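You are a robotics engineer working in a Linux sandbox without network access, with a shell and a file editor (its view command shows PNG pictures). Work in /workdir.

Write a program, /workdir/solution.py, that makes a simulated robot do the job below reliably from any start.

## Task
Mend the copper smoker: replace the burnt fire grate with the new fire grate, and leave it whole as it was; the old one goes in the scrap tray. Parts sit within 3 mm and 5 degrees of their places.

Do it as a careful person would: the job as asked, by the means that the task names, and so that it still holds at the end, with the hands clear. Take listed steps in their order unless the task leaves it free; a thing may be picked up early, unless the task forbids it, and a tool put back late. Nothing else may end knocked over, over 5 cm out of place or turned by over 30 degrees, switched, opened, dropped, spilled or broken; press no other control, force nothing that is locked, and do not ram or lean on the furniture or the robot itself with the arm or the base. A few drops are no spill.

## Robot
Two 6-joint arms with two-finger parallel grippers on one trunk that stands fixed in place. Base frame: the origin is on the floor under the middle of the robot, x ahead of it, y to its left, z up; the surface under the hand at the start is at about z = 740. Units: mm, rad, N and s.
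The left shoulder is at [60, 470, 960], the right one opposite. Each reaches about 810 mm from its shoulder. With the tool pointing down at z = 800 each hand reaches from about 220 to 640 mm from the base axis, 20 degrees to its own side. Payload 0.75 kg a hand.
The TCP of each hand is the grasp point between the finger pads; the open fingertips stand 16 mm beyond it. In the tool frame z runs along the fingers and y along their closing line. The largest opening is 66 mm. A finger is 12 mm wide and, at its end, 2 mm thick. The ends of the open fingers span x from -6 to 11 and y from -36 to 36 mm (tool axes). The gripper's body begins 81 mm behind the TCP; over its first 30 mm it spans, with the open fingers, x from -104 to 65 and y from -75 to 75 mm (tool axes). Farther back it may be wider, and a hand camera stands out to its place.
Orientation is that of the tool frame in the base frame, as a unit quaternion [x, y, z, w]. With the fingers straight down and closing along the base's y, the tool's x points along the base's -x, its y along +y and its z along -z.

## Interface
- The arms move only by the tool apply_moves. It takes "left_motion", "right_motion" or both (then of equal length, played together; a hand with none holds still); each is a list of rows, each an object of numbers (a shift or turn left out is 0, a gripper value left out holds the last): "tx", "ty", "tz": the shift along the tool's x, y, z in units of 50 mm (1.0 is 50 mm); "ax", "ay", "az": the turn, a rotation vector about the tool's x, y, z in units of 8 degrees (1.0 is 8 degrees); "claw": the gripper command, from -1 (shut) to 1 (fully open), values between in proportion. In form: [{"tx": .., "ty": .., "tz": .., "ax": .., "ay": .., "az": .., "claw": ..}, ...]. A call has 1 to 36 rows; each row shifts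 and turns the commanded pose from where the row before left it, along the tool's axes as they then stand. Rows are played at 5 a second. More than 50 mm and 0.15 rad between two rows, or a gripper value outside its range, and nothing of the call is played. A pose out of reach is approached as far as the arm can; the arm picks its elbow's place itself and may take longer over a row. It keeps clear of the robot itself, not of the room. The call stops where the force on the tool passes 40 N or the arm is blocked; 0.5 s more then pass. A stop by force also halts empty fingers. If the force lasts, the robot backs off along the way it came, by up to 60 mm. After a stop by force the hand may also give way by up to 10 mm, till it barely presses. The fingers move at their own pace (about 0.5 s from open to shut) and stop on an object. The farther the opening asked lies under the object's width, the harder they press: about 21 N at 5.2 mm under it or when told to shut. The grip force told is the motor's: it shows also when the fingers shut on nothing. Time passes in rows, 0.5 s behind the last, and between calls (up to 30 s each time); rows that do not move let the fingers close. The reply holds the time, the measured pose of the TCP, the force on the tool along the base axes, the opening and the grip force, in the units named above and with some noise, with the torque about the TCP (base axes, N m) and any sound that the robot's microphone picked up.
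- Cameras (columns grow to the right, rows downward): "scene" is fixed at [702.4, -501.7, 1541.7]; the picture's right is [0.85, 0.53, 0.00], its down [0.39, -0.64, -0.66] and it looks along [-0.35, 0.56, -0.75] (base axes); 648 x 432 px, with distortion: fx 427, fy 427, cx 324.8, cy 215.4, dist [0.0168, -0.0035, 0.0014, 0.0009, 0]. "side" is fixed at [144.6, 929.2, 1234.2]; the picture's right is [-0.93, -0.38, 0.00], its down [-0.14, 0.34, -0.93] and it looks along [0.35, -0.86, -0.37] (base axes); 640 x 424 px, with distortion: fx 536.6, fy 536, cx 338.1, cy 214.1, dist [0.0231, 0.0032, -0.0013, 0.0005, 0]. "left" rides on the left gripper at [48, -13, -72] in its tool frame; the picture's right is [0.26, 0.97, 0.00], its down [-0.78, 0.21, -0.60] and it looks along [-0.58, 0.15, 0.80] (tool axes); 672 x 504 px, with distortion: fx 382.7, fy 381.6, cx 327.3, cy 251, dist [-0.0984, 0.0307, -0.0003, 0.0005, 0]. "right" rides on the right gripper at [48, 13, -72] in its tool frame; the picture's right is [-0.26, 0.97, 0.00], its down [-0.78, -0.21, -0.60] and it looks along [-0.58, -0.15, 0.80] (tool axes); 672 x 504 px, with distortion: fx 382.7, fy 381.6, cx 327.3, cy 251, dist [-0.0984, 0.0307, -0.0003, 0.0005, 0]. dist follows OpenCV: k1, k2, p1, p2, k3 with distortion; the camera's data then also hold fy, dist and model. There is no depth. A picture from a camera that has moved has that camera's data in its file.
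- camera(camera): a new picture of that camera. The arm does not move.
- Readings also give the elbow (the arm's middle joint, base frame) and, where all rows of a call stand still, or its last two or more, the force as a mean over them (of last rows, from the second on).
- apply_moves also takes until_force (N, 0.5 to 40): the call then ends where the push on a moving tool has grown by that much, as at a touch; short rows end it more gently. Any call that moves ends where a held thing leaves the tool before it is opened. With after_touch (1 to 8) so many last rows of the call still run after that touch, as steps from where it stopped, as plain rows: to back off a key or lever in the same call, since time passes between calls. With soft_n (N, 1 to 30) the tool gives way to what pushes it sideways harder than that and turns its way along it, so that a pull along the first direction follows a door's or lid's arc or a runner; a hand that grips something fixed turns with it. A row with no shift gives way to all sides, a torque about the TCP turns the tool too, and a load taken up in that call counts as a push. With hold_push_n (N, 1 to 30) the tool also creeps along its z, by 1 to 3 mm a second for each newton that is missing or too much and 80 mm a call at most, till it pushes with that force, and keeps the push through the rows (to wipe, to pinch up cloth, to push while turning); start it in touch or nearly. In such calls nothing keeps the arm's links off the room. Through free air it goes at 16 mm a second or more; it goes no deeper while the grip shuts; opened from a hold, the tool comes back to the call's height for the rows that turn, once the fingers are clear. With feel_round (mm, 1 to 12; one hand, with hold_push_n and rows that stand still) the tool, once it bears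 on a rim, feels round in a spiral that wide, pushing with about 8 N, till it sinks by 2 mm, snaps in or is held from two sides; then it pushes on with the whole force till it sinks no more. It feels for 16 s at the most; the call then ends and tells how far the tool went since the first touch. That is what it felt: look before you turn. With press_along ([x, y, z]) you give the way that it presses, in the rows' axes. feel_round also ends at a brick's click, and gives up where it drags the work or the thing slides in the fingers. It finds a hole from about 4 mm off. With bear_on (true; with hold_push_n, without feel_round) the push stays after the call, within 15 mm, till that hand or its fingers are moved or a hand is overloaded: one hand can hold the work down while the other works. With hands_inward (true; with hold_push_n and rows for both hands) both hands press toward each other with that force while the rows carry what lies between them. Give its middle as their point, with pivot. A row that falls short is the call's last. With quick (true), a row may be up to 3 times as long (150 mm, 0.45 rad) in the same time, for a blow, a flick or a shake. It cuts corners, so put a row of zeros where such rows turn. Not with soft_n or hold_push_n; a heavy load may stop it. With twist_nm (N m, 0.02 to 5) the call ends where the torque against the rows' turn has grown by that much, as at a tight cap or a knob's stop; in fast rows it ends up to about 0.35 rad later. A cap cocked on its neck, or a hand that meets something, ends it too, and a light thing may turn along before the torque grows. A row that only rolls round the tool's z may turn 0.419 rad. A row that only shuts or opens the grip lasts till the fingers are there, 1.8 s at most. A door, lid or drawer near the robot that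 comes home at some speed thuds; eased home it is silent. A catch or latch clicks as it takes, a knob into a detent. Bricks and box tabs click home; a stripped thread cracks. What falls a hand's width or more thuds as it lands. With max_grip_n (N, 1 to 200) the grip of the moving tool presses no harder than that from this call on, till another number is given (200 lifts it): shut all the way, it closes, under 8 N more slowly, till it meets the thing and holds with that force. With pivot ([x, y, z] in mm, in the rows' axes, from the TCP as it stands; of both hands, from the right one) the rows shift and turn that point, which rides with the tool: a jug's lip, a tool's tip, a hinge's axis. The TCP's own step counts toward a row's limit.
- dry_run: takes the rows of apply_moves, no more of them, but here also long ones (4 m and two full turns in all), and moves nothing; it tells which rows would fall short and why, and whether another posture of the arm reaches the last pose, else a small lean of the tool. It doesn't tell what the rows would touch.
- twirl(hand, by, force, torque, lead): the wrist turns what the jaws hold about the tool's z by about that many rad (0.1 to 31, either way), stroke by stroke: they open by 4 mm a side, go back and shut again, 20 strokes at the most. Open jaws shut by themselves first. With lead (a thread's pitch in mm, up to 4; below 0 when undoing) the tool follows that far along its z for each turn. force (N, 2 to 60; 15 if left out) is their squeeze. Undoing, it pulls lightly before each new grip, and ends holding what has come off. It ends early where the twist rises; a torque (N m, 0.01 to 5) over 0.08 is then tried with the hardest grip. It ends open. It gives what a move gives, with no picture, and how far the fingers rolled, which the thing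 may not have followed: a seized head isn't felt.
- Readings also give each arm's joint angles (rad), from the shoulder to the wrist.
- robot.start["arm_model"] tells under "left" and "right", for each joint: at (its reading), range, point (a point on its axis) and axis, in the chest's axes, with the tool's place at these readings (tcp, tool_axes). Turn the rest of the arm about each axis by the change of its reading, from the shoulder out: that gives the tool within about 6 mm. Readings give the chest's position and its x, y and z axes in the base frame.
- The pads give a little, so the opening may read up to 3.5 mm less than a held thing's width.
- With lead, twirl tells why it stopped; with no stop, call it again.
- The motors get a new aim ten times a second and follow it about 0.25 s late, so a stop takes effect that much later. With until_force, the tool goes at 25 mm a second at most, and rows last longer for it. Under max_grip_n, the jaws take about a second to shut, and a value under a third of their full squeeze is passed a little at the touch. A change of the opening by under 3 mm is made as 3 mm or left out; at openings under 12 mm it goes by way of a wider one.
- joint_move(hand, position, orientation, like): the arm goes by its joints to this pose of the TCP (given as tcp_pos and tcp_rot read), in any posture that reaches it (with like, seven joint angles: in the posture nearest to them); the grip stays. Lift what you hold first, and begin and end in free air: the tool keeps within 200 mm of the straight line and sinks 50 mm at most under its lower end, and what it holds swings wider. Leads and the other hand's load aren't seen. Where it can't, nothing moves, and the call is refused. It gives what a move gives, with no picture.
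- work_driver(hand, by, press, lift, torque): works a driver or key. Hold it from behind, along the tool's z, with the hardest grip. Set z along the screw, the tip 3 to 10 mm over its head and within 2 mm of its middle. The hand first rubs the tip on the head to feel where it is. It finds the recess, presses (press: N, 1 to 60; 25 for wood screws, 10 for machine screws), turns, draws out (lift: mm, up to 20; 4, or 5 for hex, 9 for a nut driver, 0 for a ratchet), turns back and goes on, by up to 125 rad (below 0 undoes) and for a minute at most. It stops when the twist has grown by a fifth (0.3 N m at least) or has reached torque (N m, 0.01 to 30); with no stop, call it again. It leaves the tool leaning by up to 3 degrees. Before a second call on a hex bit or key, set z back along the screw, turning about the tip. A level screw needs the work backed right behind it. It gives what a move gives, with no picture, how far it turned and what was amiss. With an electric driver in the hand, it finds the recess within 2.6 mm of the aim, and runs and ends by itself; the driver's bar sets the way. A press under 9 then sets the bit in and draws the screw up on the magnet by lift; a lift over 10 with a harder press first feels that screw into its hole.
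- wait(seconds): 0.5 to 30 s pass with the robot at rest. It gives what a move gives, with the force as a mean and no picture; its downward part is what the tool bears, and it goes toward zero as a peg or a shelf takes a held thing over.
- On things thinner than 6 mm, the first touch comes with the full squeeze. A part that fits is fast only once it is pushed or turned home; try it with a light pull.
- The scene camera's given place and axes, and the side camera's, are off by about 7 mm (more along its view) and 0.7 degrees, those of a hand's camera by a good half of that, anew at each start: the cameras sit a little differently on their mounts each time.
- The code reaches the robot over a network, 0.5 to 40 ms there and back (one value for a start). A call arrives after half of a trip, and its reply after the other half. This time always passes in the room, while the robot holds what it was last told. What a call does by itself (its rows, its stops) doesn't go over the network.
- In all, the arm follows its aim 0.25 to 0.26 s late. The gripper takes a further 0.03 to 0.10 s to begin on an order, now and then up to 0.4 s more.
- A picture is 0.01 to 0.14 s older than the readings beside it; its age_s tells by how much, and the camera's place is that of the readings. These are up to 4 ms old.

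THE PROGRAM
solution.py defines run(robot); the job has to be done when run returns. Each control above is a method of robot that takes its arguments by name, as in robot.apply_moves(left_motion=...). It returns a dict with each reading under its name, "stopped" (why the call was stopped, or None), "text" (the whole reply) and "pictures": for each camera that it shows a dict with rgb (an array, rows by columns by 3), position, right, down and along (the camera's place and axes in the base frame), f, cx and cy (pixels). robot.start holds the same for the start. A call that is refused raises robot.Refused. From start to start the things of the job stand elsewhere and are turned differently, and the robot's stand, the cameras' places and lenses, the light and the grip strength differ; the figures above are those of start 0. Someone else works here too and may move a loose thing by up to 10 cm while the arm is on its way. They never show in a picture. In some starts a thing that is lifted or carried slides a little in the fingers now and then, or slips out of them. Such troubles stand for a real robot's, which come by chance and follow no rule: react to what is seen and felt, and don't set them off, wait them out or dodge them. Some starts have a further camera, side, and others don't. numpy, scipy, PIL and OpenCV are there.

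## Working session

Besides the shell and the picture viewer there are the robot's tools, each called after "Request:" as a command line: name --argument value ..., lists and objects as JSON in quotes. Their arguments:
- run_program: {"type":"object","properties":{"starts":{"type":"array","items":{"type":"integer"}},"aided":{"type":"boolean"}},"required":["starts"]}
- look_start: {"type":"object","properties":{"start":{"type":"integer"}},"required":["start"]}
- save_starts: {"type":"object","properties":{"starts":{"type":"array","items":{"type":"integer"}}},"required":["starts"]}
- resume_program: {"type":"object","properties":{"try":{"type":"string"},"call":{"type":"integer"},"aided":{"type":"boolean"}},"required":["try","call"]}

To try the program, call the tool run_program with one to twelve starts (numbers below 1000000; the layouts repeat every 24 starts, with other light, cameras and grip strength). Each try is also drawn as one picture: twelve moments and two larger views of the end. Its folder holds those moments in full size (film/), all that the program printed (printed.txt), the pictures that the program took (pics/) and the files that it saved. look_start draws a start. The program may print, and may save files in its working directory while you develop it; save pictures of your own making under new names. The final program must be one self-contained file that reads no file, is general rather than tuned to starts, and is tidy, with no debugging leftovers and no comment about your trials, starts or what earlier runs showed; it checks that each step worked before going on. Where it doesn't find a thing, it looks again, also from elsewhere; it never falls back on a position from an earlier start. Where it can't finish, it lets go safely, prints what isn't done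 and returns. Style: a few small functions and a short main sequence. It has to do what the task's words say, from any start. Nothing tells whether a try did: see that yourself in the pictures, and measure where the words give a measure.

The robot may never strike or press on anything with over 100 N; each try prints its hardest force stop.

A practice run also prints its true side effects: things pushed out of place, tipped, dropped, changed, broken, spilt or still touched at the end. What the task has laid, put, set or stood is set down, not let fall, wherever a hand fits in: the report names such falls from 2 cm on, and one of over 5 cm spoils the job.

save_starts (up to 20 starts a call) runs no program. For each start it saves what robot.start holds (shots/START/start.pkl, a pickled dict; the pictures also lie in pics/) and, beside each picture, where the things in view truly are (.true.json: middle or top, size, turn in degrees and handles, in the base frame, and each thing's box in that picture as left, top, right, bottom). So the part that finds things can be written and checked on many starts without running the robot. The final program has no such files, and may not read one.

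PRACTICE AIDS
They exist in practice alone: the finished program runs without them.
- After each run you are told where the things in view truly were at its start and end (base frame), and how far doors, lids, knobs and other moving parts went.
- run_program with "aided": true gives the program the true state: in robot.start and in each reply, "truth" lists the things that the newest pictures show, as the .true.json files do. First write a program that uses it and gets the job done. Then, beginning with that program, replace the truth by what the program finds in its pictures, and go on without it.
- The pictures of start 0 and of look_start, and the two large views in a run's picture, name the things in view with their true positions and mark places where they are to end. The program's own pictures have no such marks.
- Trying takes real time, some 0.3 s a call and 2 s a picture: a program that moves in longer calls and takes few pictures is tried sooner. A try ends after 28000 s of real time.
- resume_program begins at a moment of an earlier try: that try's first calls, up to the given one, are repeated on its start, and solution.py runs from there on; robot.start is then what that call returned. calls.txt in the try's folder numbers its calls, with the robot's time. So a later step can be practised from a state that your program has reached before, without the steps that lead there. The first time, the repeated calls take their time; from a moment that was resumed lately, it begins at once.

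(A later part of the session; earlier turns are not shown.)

View /workdir/v/b.png

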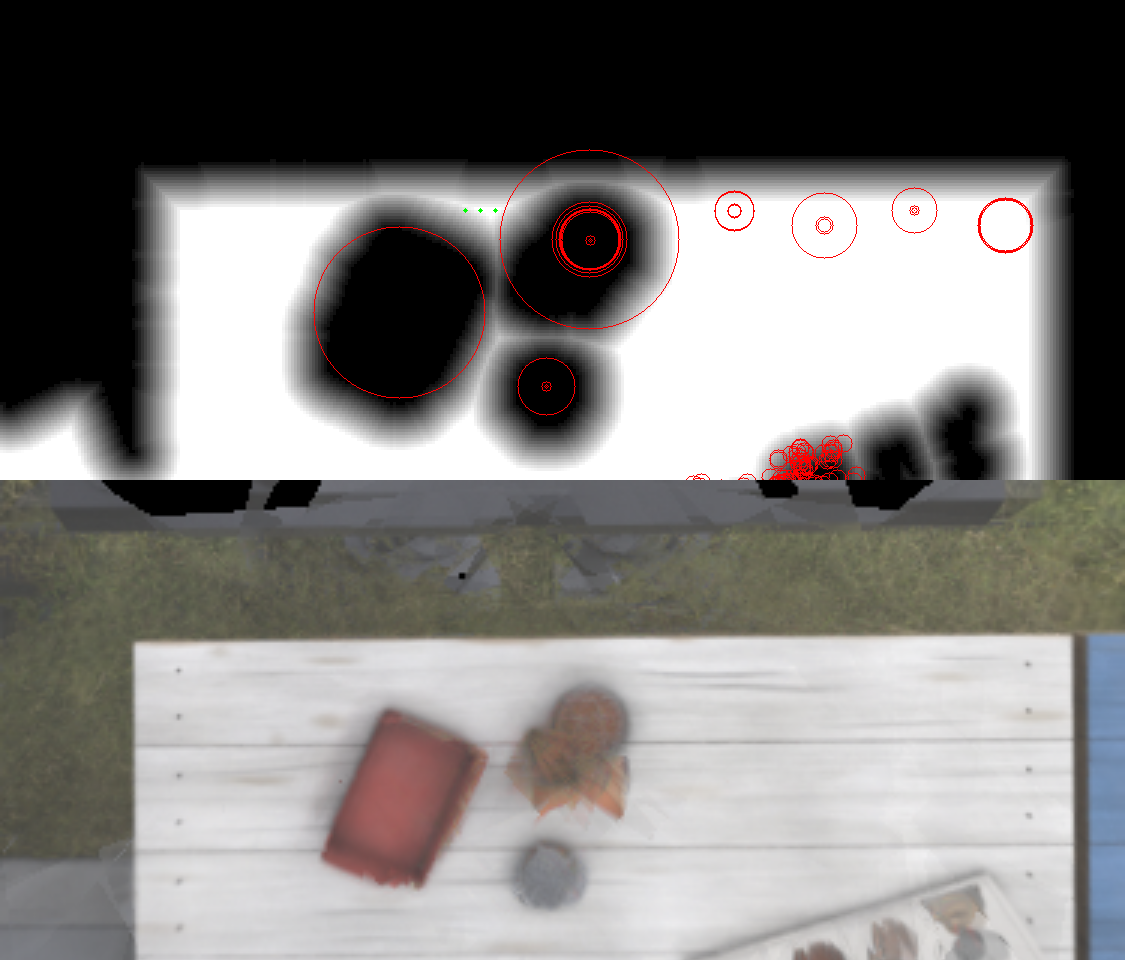

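```bash
cd /workdir; ls; wc -l dev/*.py
```

```text
dev
dev_bak1
final.py
mont.py
offs.py
pics
py
runs
shots
solution.py
start0
summ.py
sumrun.py
v
    92 dev/a_kin.py
   151 dev/b_see.py
    83 dev/ba.py
    23 dev/build.py
   152 dev/c_cal.py
   137 dev/c_cal_old.py
   230 dev/d_arm.py
    80 dev/dv.py
   157 dev/e_part.py
     8 dev/ed.py
    59 dev/f_table.py
    18 dev/fing0.py
    25 dev/fing1.py
    72 dev/fing2.py
    58 dev/fing3.py
   243 dev/g_plan.py
    31 dev/geo.py
   329 dev/h_job.py
    11 dev/hy.py
     9 dev/hy2.py
    47 dev/i_main.py
    52 dev/kin.py
    25 dev/kin2.py
    53 dev/meas.py
    15 dev/mock.py
    15 dev/plot.py
    12 dev/sol_run.py
    43 dev/t_cal.py
    63 dev/t_dims.py
    12 dev/t_feat.py
    12 dev/t_feat2.py
    11 dev/t_find.py
    40 dev/t_fits.py
    22 dev/t_fric.py
    18 dev/t_lay.py
    21 dev/t_lin.py
    18 dev/t_lin2.py
    21 dev/t_lin3.py
    11 dev/t_mem.py
    36 dev/t_plan.py
    11 dev/t_plane.py
    14 dev/t_refit.py
    11 dev/t_scale.py
    18 dev/t_side.py
    13 dev/t_stiff.py
    12 dev/t_tab.py
    10 dev/t_view.py
    19 dev/t_z.py
    49 dev/x.py
  2672 total
```

```bash
cd /workdir; cat dev/g_plan.py
```

```text
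from itertools import compress, product, takewhile
from f_table import *


# ---------------------------------------------------------------- planning

MARGIN = 15
HOVER = 34
LEANS = np.radians([0, 6, 12, 18, 24, 30, 36, 42, 48, 54, 60])
STEEP = 4
BELLOWS = (120, 135)
LOW, HIGH = 45, 165
STAND = (130, 0, -120)


def hand_hull(arm):
    """Points on the gripper's body, its camera and the roots of its fingers, in the tool's axes."""
    fingers = np.array([(15, 48, -14), (-18, 38, -34), (25, 78, -52), (-26, 78, -52)])
    camera = [54, -13 * arm.sign, -80] + 24 * unit(grid([0, 1], [-1, 0, 1], [0, 1]))
    return np.vstack([grid(np.linspace(-104, 65, 6), np.linspace(-75, 75, 6), [-81]), camera, fingers, fingers * [1, -1, 1]])


def grasp(arm, thing, lean):
    """The thing's pose in the tool's axes when it is gripped with this lean."""
    tool = frame(UP * thing.grip.height, hand_axes(0, lean)) @ frame(-PAD - [0, thing.grip.aside * arm.sign, 0])
    return np.linalg.inv(tool)


def hand_for(hold, place, heading, height=None):
    """The tool's pose that has a thing, held so, upright at this place or at this height over it."""
    return frame([*place[:2], place[2] if height is None else height], turn(UP * heading)) @ np.linalg.inv(hold)


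class Bench:
    """What is known of the table and of what stands on it."""

    def __init__(self, arms, views, landmarks):
        self.arms, self.things = arms, make_things()
        self.body, self.old, self.new, *self.layers = self.things
        self.bare, (self.tray, red) = bare_table(views), find_tray(pooled([redness(view) for view in views]))
        top, anywhere = self.layers[-1], frame([460, 50, TABLE])
        self.new.pose, new_share = self.new.search(views[::2], anywhere, (260, 400))
        top.pose, top_share = top.search(views[::2], shifted(anywhere, UP * top.seat), (260, 400))
        for thing in (self.body, self.old, *self.layers):
            thing.pose, thing.site = frame([*top.place[:2], TABLE + thing.seat]), "smoker"
        self.new.site, self.shaken, self.latched, self.busy = "table", False, True, arms[0]
        marks = landmarks[landmarks[:, 2] > TABLE + 15]
        marks = marks[(np.linalg.norm(marks[:, None] - marks, axis=2) < 30).sum(1) > 3]
        self.marks = marks[(level(marks, top.place) > 135) & (level(marks, self.new.place) > 55) & (level(marks, self.tray[:3, 3]) > 125)]
        beside = (np.abs(level(CELLS, top.place) - 80) < 20) & (self.bare == 0) & (level(CELLS, self.new.place) > 45)
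        self.bellows = np.arctan2(*unit(CELLS[beside] - top.place[:2]).sum(0)[::-1])
        self.complete = min(new_share, top_share, red) > 0.5

    def near(self, thing):
        """The other things that may hide it."""
        return [t for t in self.things if t is not thing and level(t.place, thing.place) < 280]

    def stack(self):
        return [t for t in self.things if self.in_smoker(t.place) and t not in [arm.load for arm in self.arms]]

    def ground(self, thing):
        """What the thing is in or over, and the height at which it rests there."""
        if self.in_smoker(thing.place):
            return "smoker", TABLE + thing.seat
        return ("tray", TABLE + 4) if (np.abs(carry(np.linalg.inv(self.tray), thing.place)[:2]) < [75, 45]).all() else ("table", TABLE)

    def site_of(self, thing):
        """Says where a thing stands properly: in the smoker, in the tray or on the table; else it is askew."""
        site, floor = self.ground(thing)
        centred = site != "smoker" or level(thing.place, self.body.place) < 1.9 + 0.4 * max(thing.tries, 1)
        if site == "smoker" and thing is self.layers[-1] and not self.latched:
            return "askew"
        return site if centred and abs(thing.place[2] - floor) < 5.5 and thing.pose[2, 2] > np.cos(0.06) else "askew"

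    def next_step(self):
        """The thing to be moved next and its target; None when the job is done."""
        wanted = [self.new, *self.layers] if self.old.site == "tray" else []
        good = list(takewhile(lambda thing: thing.site == "smoker", wanted))
        if wanted and good == wanted:
            return None
        due = wanted[len(good)] if wanted else self.old
        wrong = [thing for thing in self.stack()[1:] if thing not in good]
        if wrong and wrong != [due]:
            return wrong[-1], "table"
        return due, "smoker" if wanted else "tray"

    def posts(self, but=None):
        """All obstacles as upright cylinders (x, y, radius, top), except a carried thing."""
        posts = [(*self.body.place[:2], BELLOWS[0], TABLE + BELLOWS[1]), (*self.tray[:2, 3], 115, TABLE + 35)]
        for thing in self.things:
            if thing is not but:
                slack = 0 if thing.pose[2, 2] > 0.99 else thing.radius
                posts += [(*p[:2], r, p[2] + slack) for r, p in zip(thing.outline[:, 0], carry(thing.pose, thing.outline[:, 1:] * UP))]
        return np.vstack([posts, np.c_[self.marks[:, :2], np.full(len(self.marks), 12), self.marks[:, 2] + 15]])

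    def in_smoker(self, place):
        return level(place, self.body.place) < 30

    def heading(self, arm, thing, place, hold, lift=LOW):
        """A heading with which the arm can grip the thing at this place and lift its foot that high; None if there is none.

        On the latched top the fingers close along the bellows if they can, so that a pull does not tip the smoker."""
        posts = self.posts(thing)
        posts = posts[level(posts, place) > 45]
        lift = thing.gates[0] + MARGIN if self.in_smoker(place) else lift
        turns = list(np.radians([0, 25, -25, 50, -50]))
        if self.latched and thing is self.layers[-1] and self.in_smoker(place):
            turns.insert(0, (self.bellows - arm.bearing(place)) % np.pi - np.pi / 2)
        for heading in arm.bearing(place) + np.array(turns):
            pose = hand_for(hold, place, heading)
            if clearance(arm, carry(pose, hand_hull(arm)), posts) > 10 and all(
                    arm.reaches(shifted(pose, UP * up)) for up in (-10, TABLE + lift - place[2])):
                return heading
        return None

    def lean(self, arm, thing, source, lift, goal=None):
        """The least lean that serves the arm at both places; None if there is none."""
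        ends = [(source, lift)] if goal is None else [(goal, HIGH), (source, lift)]
        leans = LEANS[:STEEP] if lift == HIGH or any(self.in_smoker(place) for place, _ in ends) else LEANS
        return next((lean for lean in leans if all(self.heading(arm, thing, p, grasp(arm, thing, lean), up) is not None for p, up in ends)), None)

    def spots(self, thing, arms):
        """Bare places where the thing can stand, the handiest for these arms first."""
        cells, room = CELLS[::5, ::5].reshape(-1, 2), self.bare[::5, ::5].ravel()
        posts = self.posts(thing)
        gaps = level(cells[:, None], posts) - posts[:, 2]
        room = np.minimum(room, gaps[:, 0 if self.shaken else 2:].min(1)) - thing.radius
        ease = np.minimum(np.minimum(room, gaps[:, 0] + 15 - thing.radius), 55)
        away = np.array([level(cells, arm.chain.shoulder) for arm in arms])
        cost = 0.3 * level(cells, thing.place) + 1.6 * np.maximum(away, 330).max(0) - 3 * ease
        fit = np.flatnonzero((room > 15) & (away.min(0) > 250) & (away.max(0) < 650))
        return [np.r_[cells[k], TABLE] for k in fit[np.argsort(cost[fit])]]

    def goals(self, thing, target):
        if target == "smoker":
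            return [self.body.place + UP * thing.seat]
        return [carry(self.tray, [along, 0, 0]) for along in (0, -25, 25)] if target == "tray" else []

    def plan(self, thing, target):
        """Which arm carries the thing next, with what lean, and where to: the target, or a spot on the way."""
        goals = self.goals(thing, target)
        arms = sorted(self.arms, key=lambda arm: level(arm.chain.shoulder, thing.place))
        for lift in (HIGH, LOW):
            able = [arm for arm in arms if self.lean(arm, thing, thing.place, lift) is not None]
            for arm, goal in product(able, goals):
                lean = self.lean(arm, thing, thing.place, lift, goal)
                if lean is not None and lean < LEANS[STEEP]:
                    return arm, lean, goal
            for arm in able:
                second = min(self.arms, key=lambda a: level(a.chain.shoulder, goals[0])) if goals else arm
                for spot in self.spots(thing, (arm, second))[:150]:
                    lean = self.lean(arm, thing, thing.place, lift, spot)
                    if lean is not None and (not goals or self.lean(second, thing, spot, HIGH, goals[0]) is not None):
                        return arm, lean, spot
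        raise Trouble(f"no arm can carry the {thing.name} to the {target}")


def clearance(arm, points, posts):
    """How far these points keep from the posts and from the robot's own stand."""
    stand = (points - arm.chain.shoulder - STAND)[:, ::2].max(1)
    return min(np.maximum(level(points[:, None], posts) - posts[:, 2], points[:, 2:] - posts[:, 3]).min(), stand.min())


def room_at(bench, arm, poses):
    """The least clearance of the hand and its load at these poses."""
    if arm.load:
        angle = np.arange(12) * np.pi / 6
        ends = carry(arm.hold, np.c_[np.cos(angle), np.sin(angle), 0 * angle] * arm.load.radius)
    else:
        ends = grid([4], [-36, -12, 12, 36], [16])
    points, posts = np.vstack([hand_hull(arm), ends]), bench.posts(arm.load)
    return min(min(clearance(arm, p, posts), p[:, 2].min() - TABLE) for p in (carry(pose, points) for pose in poses))


def room_for(bench, arm, a, b=None):
    """The same at one pose, or on the straight line to another."""
    return room_at(bench, arm, [a] if b is None else [between(a, b, s) for s in np.linspace(0, 1, int(np.linalg.norm(gap(a, b)[:3]) / 15) + 3)])


def drawn_in(arm, pose):
    """The pose, drawn toward the shoulder as far as is needed to reach it."""
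    inward = unit((arm.chain.shoulder - pose[:3, 3]) * [1, 1, 0])
    return next((p for p in (shifted(pose, inward * d) for d in (*range(0, 300, 15), -30, -60)) if arm.reaches(p)), None)


def freed(bench, arm, pose):
    """The nearest pose, higher or closer, that is in reach and clear of everything."""
    for up in range(0, 300, 15):
        near = drawn_in(arm, shifted(pose, UP * up))
        if near is not None and room_for(bench, arm, near) > MARGIN:
            return near
    raise Trouble(f"the {arm.side} hand has no room near {pose[:3, 3].round()}")


def direct_ways(bench, arm, goal, first, last):
    """Poses that lead straight to the goal, or up, over and down to it, the lowest way first."""
    start = arm.pose
    if level(start[:3, 3], goal[:3, 3]) < 130 and room_for(bench, arm, start, goal) > max(min(first, last), 3):
        yield [goal]
    for height in np.arange(max(start[2, 3], goal[2, 3]), 1160, 15):
        up, over = (drawn_in(arm, shifted(pose, UP * (height - pose[2, 3]))) for pose in (start, goal))
        if up is not None and over is not None and all(room_for(bench, arm, a, b) > need for a, b, need in
                                                       ((up, over, MARGIN), (start, up, first), (over, goal, last))):
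            yield [up, over, goal]


def detour(bench, arm, goal, need):
    """Joint angles along some free way to the goal, found by growing random ways from both ends; None if there is none."""
    def sweep(a, b):
        return [a + (b - a) * share for share in eased(np.abs(b - a)[:3].sum() / 0.04, np.abs(b - a).sum() / 0.1)]

    def free(a, b):
        return room_at(bench, arm, [arm.build.tool(q) for q in sweep(a, b)]) > need

    def shortest(stops):
        last = next(k for k in range(len(stops) - 1, 0, -1) if k == 1 or free(stops[0], stops[k]))
        return sweep(stops[0], stops[last]) + (shortest(stops[last:]) if stops[last + 1:] else [])

    if not arm.reaches(goal):
        return None
    trees, random = [[[arm.q]], [[arm.posture(goal)]]], np.random.default_rng(0)
    for count in range(600):
        stray = random.normal([0, 0, 0.7, 0, 0, 0], [1, 1, 1, 0.001, 0.001, 0.002]) * (20 + count % 5 * 25)
        pose = nudged(between(arm.pose, goal, np.clip(random.uniform(-0.3, 1.3), 0, 1)), stray)
        via = arm.posture(pose)
        if via is not None and pose[0, 3] > 240 and room_for(bench, arm, pose) > MARGIN:
            ways = [min(tree, key=lambda way: np.abs(way[-1] - via).sum()) + [via] for tree in trees]
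            joined = [free(*way[-2:]) for way in ways]
            if all(joined):
                return shortest(ways[0] + ways[1][-2::-1])
            for tree, way in compress(zip(trees, ways), joined):
                tree.append(way)
    return None


def travel(bench, arm, goal, step=25, **options):
    """Goes to the goal by a way that keeps clear of everything."""
    first, last = (min(MARGIN, room_for(bench, arm, pose) - 1) for pose in (arm.pose, goal))
    lines = (arm.line(poses, step) for poses in direct_ways(bench, arm, goal, first, last))
    path = next(filter(None, lines), None) or detour(bench, arm, goal, min(first, last, 10) - 1)
    if path is None:
        raise Trouble(f"the {arm.side} arm has no way to {goal[:3, 3].round()}")
    arm.follow(path, **options)
```

```bash
cd /workdir; cat dev/h_job.py
```

```text
from g_plan import *
from copy import copy
from functools import partial
from dv import say  #dbg
import dv  #dbg


# ---------------------------------------------------------------- finding things again

SURE = 0.42
VIEWPOINTS = [(20, 0, 75), (120, 0, 150), (60, 90, 130), (60, -90, 130)]
SIDE_VIEWS = [(20, -115), (60, 120), (100, 105), (-30, -110), (100, -80)]


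def resting(bench, thing):
    """Its pose if it stands upright on what is under it."""
    return frame([*thing.place[:2], bench.ground(thing)[1]])


def recognise(bench, thing, view, reach=0):
    """Updates where the thing stands, along with what it stands in. Says whether the picture shows it."""
    stack = bench.stack() if thing in bench.stack() else [thing]
    lead = thing if thing in bench.layers else stack[0]
    pose, share = lead.search_near([view], resting(bench, lead), 6, bench.near(lead))
    say('rec', lead, pose, share, views=[view], others=bench.near(lead))  #dbg
    if share < SURE + 0.1 and reach:
        far = lead.search([view], resting(bench, lead), (reach, reach), bench.near(lead))
        pose, share = far if far[1] > share + 0.05 else (pose, share)
        say('WIDE', lead, *far, views=[view], others=bench.near(lead))  #dbg
    if share < SURE:
        return False
    shift = (pose[:3, 3] - lead.place) * [1, 1, 0]
    for part in stack:
        part.pose = pose if part is lead else shifted(part.pose, shift * (np.linalg.norm(shift) > 2.5))
    for part in [t for t in stack if t in (bench.body, thing) and t is not lead]:
        pose, share = part.search_near([view], resting(bench, part), 4, bench.near(part))
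        say(' +', part, pose, share, views=[view], others=bench.near(part))  #dbg
        if share > 0.25:
            part.pose = pose
    return True


def viewpoint(arm, point, back, aside, up):
    heading = arm.bearing(point)
    return frame(point + turn(UP * heading) @ [-back, aside, up], hand_axes(heading))


def check_tray(bench, arm, view):
    """Says whether the tray is where it was. In doubt it looks from farther off, and follows the tray if that has been moved."""
    votes = [redness(view, bench.old)]
    say(f'tray {tray_share(votes[0], bench.tray):.2f} of {tray_share(abs(votes[0]), bench.tray):.2f}', bench.old)  #dbg
    if tray_share(votes[0], bench.tray) > 0.5 * tray_share(np.abs(votes[0]), bench.tray) + 0.01:
        return True
    for offset in VIEWPOINTS[1:]:
        travel(bench, arm, freed(bench, arm, viewpoint(arm, bench.tray[:3, 3] + UP * 140, *offset)), rest=2)
        votes.append(redness(arm.look(), bench.old))
    tray, share = find_tray(pooled(votes))
    say(f'TRAY {tray_share(pooled(votes), bench.tray):.2f}', bench.old, tray, share, bench.tray)  #dbg
    if share < max(tray_share(pooled(votes), bench.tray) + 0.1, 0.3):
        return True
    bench.tray, bench.shaken = tray, True
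    return False


def locate(bench, arm, thing):
    """Looks at the thing with the empty hand, from further places if need be, till it is seen where it was expected."""
    offsets = list(VIEWPOINTS)
    for count in range(8):
        expected = resting(bench, thing)[:3, 3]
        travel(bench, arm, freed(bench, arm, viewpoint(arm, expected + UP * thing.height, *offsets[0])), claw=1, rest=2)
        view = arm.look()
        if not recognise(bench, thing, view, 200 if count else 120):
            offsets.append(offsets.pop(0))
        elif level(thing.place, expected) < 20:
            if bench.ground(thing)[0] == "tray":
                check_tray(bench, arm, view)
            thing.site = bench.site_of(thing)
            return
    raise Trouble(f"the {thing.name} is not to be seen")


def check_hold(bench, arm):
    """Sees how the load lies in the fingers now. Returns the picture."""
    view, thing = arm.look(), arm.load
    pose, share = thing.search_in_hand(view, view.tool @ arm.hold, bench.near(thing))
    say('hold', thing, pose, share, view.tool @ arm.hold, arm, [view], bench.near(thing))  #dbg
    if share > 0.3:
        arm.hold = np.linalg.inv(view.tool) @ pose
        thing.pose = arm.pose @ arm.hold
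    return view


def sight(bench, arm, view, pose):
    """How many points of the smoker's rim the loaded hand would see from this pose."""
    view, load, body = copy(view), copy(arm.load), bench.body
    view.pose, load.pose = pose @ arm.build.mount(), pose @ arm.hold
    points = body.edges(body.pose, view.eye, [load if t is arm.load else t for t in bench.near(body)])[0]
    return sample(view.free, view.pixels(carry(body.pose, points))).sum() if len(points) else 0


def look_past_load(bench, arm, view, heading):
    """Finds the smoker with the loaded hand, from where the load hides least of it."""
    above = hand_for(arm.hold, bench.body.place, heading, TABLE + arm.load.gates[0] + MARGIN + 5)
    poses = [freed(bench, arm, shifted(above, turn(UP * heading) @ [-back, aside * arm.sign, 0])) for back, aside in SIDE_VIEWS]
    for pose in sorted(poses, key=lambda pose: -sight(bench, arm, view, pose))[:4]:
        travel(bench, arm, pose, step=18, rest=2)
        if recognise(bench, bench.body, check_hold(bench, arm), 120):
            return
    raise Trouble("the smoker is not to be seen")


# ---------------------------------------------------------------- taking and putting

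def heading_for(bench, arm, thing, place, hold, lift=LOW):
    heading = bench.heading(arm, thing, place, hold, lift)
    if heading is None:
        raise Trouble(f"the {arm.side} hand cannot hold the {thing.name} at {place.round()}")
    return heading


def draw_out(bench, arm, start):
    """Goes straight up from this pose till the fingers and their load are clear."""
    up = HOVER
    if arm.load:
        foot = (start @ arm.hold)[:3, 3]
        up = TABLE - foot[2] + (arm.load.gates[0] + MARGIN if level(foot, bench.body.place) < 60 else LOW)
    for height, step in ((min(up, 16), 3), (up, 7)):
        if start[2, 3] + height > arm.pose[2, 3] + 6:
            arm.go(shifted(start, UP * height), step=step, free=False)


def unlatch(arm, start):
    """Eases the top off its catch, gently at first, since the smoker is light. Says whether it came off."""
    pulls = [partial(arm.bear, start, force) for force in [0.5, 1, 1.5, 2, 2.5, 3, -1] * 2]
    tugs = [partial(arm.go, shifted(start, UP * up), step=100, free=False, quick=True) for up in (20, 30, 30, 45)]
    back = partial(arm.go, shifted(start, -UP), step=4, free=False)
    for attempt in pulls + [move for tug in tugs for move in (tug, back)]:
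        if "pop" not in arm.heard:
            attempt()
            say(f'pull', arm.load, arm.pose, arm.width, start, arm)  #dbg
    return "pop" in arm.heard


def take(bench, arm, thing, lean):
    """Grips the thing and lifts it clear. Returns the picture of it in the hand."""
    planned, hold = thing.place, grasp(arm, thing, lean)
    locate(bench, arm, thing)
    if level(thing.place, planned) > 20:
        raise Trouble(f"the {thing.name} has been moved")
    heading = heading_for(bench, arm, thing, thing.place, hold)
    travel(bench, arm, shifted(hand_for(hold, thing.place, heading), UP * HOVER), step=15, rest=2)
    if not recognise(bench, thing, arm.look()):
        raise Trouble(f"the {thing.name} is no longer under the hand")
    pose = hand_for(hold, thing.place, heading)
    arm.grip(thing.grip.opening)
    arm.go(shifted(pose, UP * 20), pose, step=6)
    arm.settle(pose, PAD)
    arm.hold = np.linalg.inv(arm.pose) @ frame(thing.place, thing.pose[:3, :3] @ turn(UP * heading))
    thing.site, arm.heard = None, ""
    arm.grip(0, max_grip_n=thing.grip.squeeze)
    say('grip', thing, arm.pose @ arm.hold, arm.width, thing.pose, arm)  #dbg
    if not 0.3 * thing.grip.width < arm.width < thing.grip.width + 3 or arm.width < thing.grip.width - 3:
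        raise Trouble(f"the fingers missed the {thing.name}")
    arm.load, start = thing, arm.pose
    if thing is bench.layers[-1] and bench.latched:
        if not unlatch(arm, start):
            let_go(arm)
            raise Trouble(f"the {thing.name} does not come off")
        bench.latched = False
    draw_out(bench, arm, start)
    return check_hold(bench, arm)


def lower(arm, place, heading, height, slack=4, free=False):
    """Lets the load down to this height; a long way begins with a short trial. Says whether it sank freely."""
    now = arm.load.place[2]
    for stop, step in [(now - 10, 2.5), (height, 7)] if now - height > 25 else [(height, 2.5)]:
        arm.go(hand_for(arm.hold, place, heading, stop), step=step, free=free)
        say('low', arm.load, arm.load.pose, arm.width, frame([*place[:2], stop]), arm)  #dbg
        if arm.load.place[2] > stop + slack:
            return False
    return True


def press_home(arm, place, heading):
    """Pushes the load straight down, harder and harder, till it snaps in. Says whether it did."""
    for force in np.arange(1, 24, 1.5):
        if "snap" in arm.heard or "click" in arm.heard:
            return True
        if arm.force[2] > 32:
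            break
        arm.bear(hand_for(arm.hold, place, heading, arm.load.place[2]), -force)
        say(f'press{force}', arm.load, arm.load.pose, arm.width, frame(place), arm)  #dbg
    return False


def let_go(arm):
    thing, arm.load = arm.load, None
    arm.go(arm.pose, free=False)
    arm.grip(thing.grip.opening)
    arm.go(shifted(arm.pose, UP * HOVER), step=7, free=False)


def set_down(bench, arm, place):
    thing = arm.load
    heading = heading_for(bench, arm, thing, place, arm.hold)
    above = hand_for(arm.hold, place, heading, place[2] + LOW)
    travel(bench, arm, above, step=18, rest=2)
    if bench.ground(thing)[0] == "tray":
        if not check_tray(bench, arm, arm.look()):
            raise Trouble("the tray has been moved")
        travel(bench, arm, above, step=18, rest=2)
    for _ in range(3):
        check_hold(bench, arm)
        if lower(arm, place, heading, place[2] + 8, free=True) and lower(arm, place, heading, place[2]):
            return let_go(arm)
        arm.go(shifted(arm.pose, UP * 12), step=4, free=False)
    raise Trouble(f"the {thing.name} does not come down")


def line_up(bench, arm, heading, height):
    """Centres the load over the smoker at this height, by a picture that shows both."""
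    if arm.load.place[2] < height - 2:
        arm.go(shifted(arm.pose, UP * (height + 2 - arm.load.place[2])), step=3, free=False)
    recognise(bench, bench.body, check_hold(bench, arm) if height > TABLE + min(arm.load.gates) else arm.look())
    above = hand_for(arm.hold, bench.body.place, heading, height - 2)
    arm.go(above, step=2, free=False)
    arm.settle(above, arm.hold[:3, 3])


def sink(bench, arm, heading, above, below, aside):
    """Lowers the load from one height to the other, again and again till it ends centred. Says whether it got down."""
    for _ in range(3):
        line_up(bench, arm, heading, above)
        down = lower(arm, bench.body.place, heading, below, 3.2)
        if down and level(arm.load.place, bench.body.place) < aside:
            break
    return down


def thread(bench, arm, heading):
    """Lowers the load into the smoker, aimed anew above each narrow place. Says whether it went home."""
    thing, arm.heard = arm.load, ""
    stages = [(gate + 7, gate - 5, 2.5) for gate in TABLE + np.array(thing.gates)]
    if thing is not bench.layers[-1]:
        stages.append((TABLE + thing.seat + 7, TABLE + thing.seat + 1, 1.3))
    for above, below, aside in stages:
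        if not (lower(arm, bench.body.place, heading, min(above, arm.load.place[2]), free=True) and sink(bench, arm, heading, above, below, aside)):
            return False
    return thing is not bench.layers[-1] or press_home(arm, bench.body.place, heading)


def insert(bench, arm, view):
    thing, body = arm.load, bench.body
    for _ in range(4):
        heading = heading_for(bench, arm, thing, body.place + UP * thing.seat, arm.hold)
        look_past_load(bench, arm, view, heading)
        travel(bench, arm, hand_for(arm.hold, body.place, heading, TABLE + thing.gates[0] + MARGIN), step=12, rest=2)
        view = check_hold(bench, arm)
        if thread(bench, arm, heading):
            let_go(arm)
            thing.tries += 1
            bench.latched = thing is bench.layers[-1] and "pop" not in arm.heard
            return
        draw_out(bench, arm, arm.pose)
    raise Trouble(f"the {thing.name} does not go in")


def rest(bench, arm):
    home = arm.around(300, 12, 1090)
    if level(arm.pose[:3, 3], home[:3, 3]) > 20:
        travel(bench, arm, home)


def carry_on(bench, thing, target):
    """Carries the thing to its target, or to a spot on the way there, and checks how it stands."""
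    arm, lean, place = bench.plan(thing, target)
    say(f'PLAN {arm.side} {np.degrees(lean):.0f} {place.round()}', thing)  #dbg
    for other in bench.arms:
        if other is not arm:
            rest(bench, other)
    bench.busy = arm
    view = take(bench, arm, thing, lean)
    if bench.in_smoker(place):
        insert(bench, arm, view)
    else:
        set_down(bench, arm, place)
    locate(bench, arm, thing)
    say(f'TRUTH {thing.site}', thing, arm=arm)  #dbg


def recover(bench):
    """After a mishap: frees the hand, sets down what it holds and finds what has gone astray."""
    arm = bench.busy
    if not arm.load:
        arm.grip(min(arm.width + 12, 66))
    if arm.load or room_for(bench, arm, arm.pose) < 5:
        draw_out(bench, arm, arm.pose)
    arm.anchor()
    if arm.load:
        check_hold(bench, arm)
        spots = bench.spots(arm.load, [arm])
        set_down(bench, arm, next((p for p in spots if bench.heading(arm, arm.load, p, arm.hold) is not None), spots[0]))
    for thing in bench.things:
        if thing.site is None:
            thing.pose = resting(bench, thing)
            locate(bench, arm, thing)
            say(f'FOUND {thing.site}', thing, arm=arm)  #dbg


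def mend(bench):
    """Does step after step till the smoker is whole again or too much has gone wrong."""
    mishaps, shaken = 0, False
    for _ in range(60):
        try:
            if shaken:
                recover(bench)
            shaken, step = False, bench.next_step()
            if step is None:
                return
            dv.step(bench)  #dbg
            carry_on(bench, *step)
        except (Trouble, bench.arms[0].robot.Refused) as trouble:
            print(f"Mishap: {trouble}")
            say(f'MISHAP {trouble}', bench.body)  #dbg
            mishaps, shaken = mishaps + 1, True
            if 'not to be seen' in str(trouble): return  #dbg
            if mishaps > 14:
                return
```

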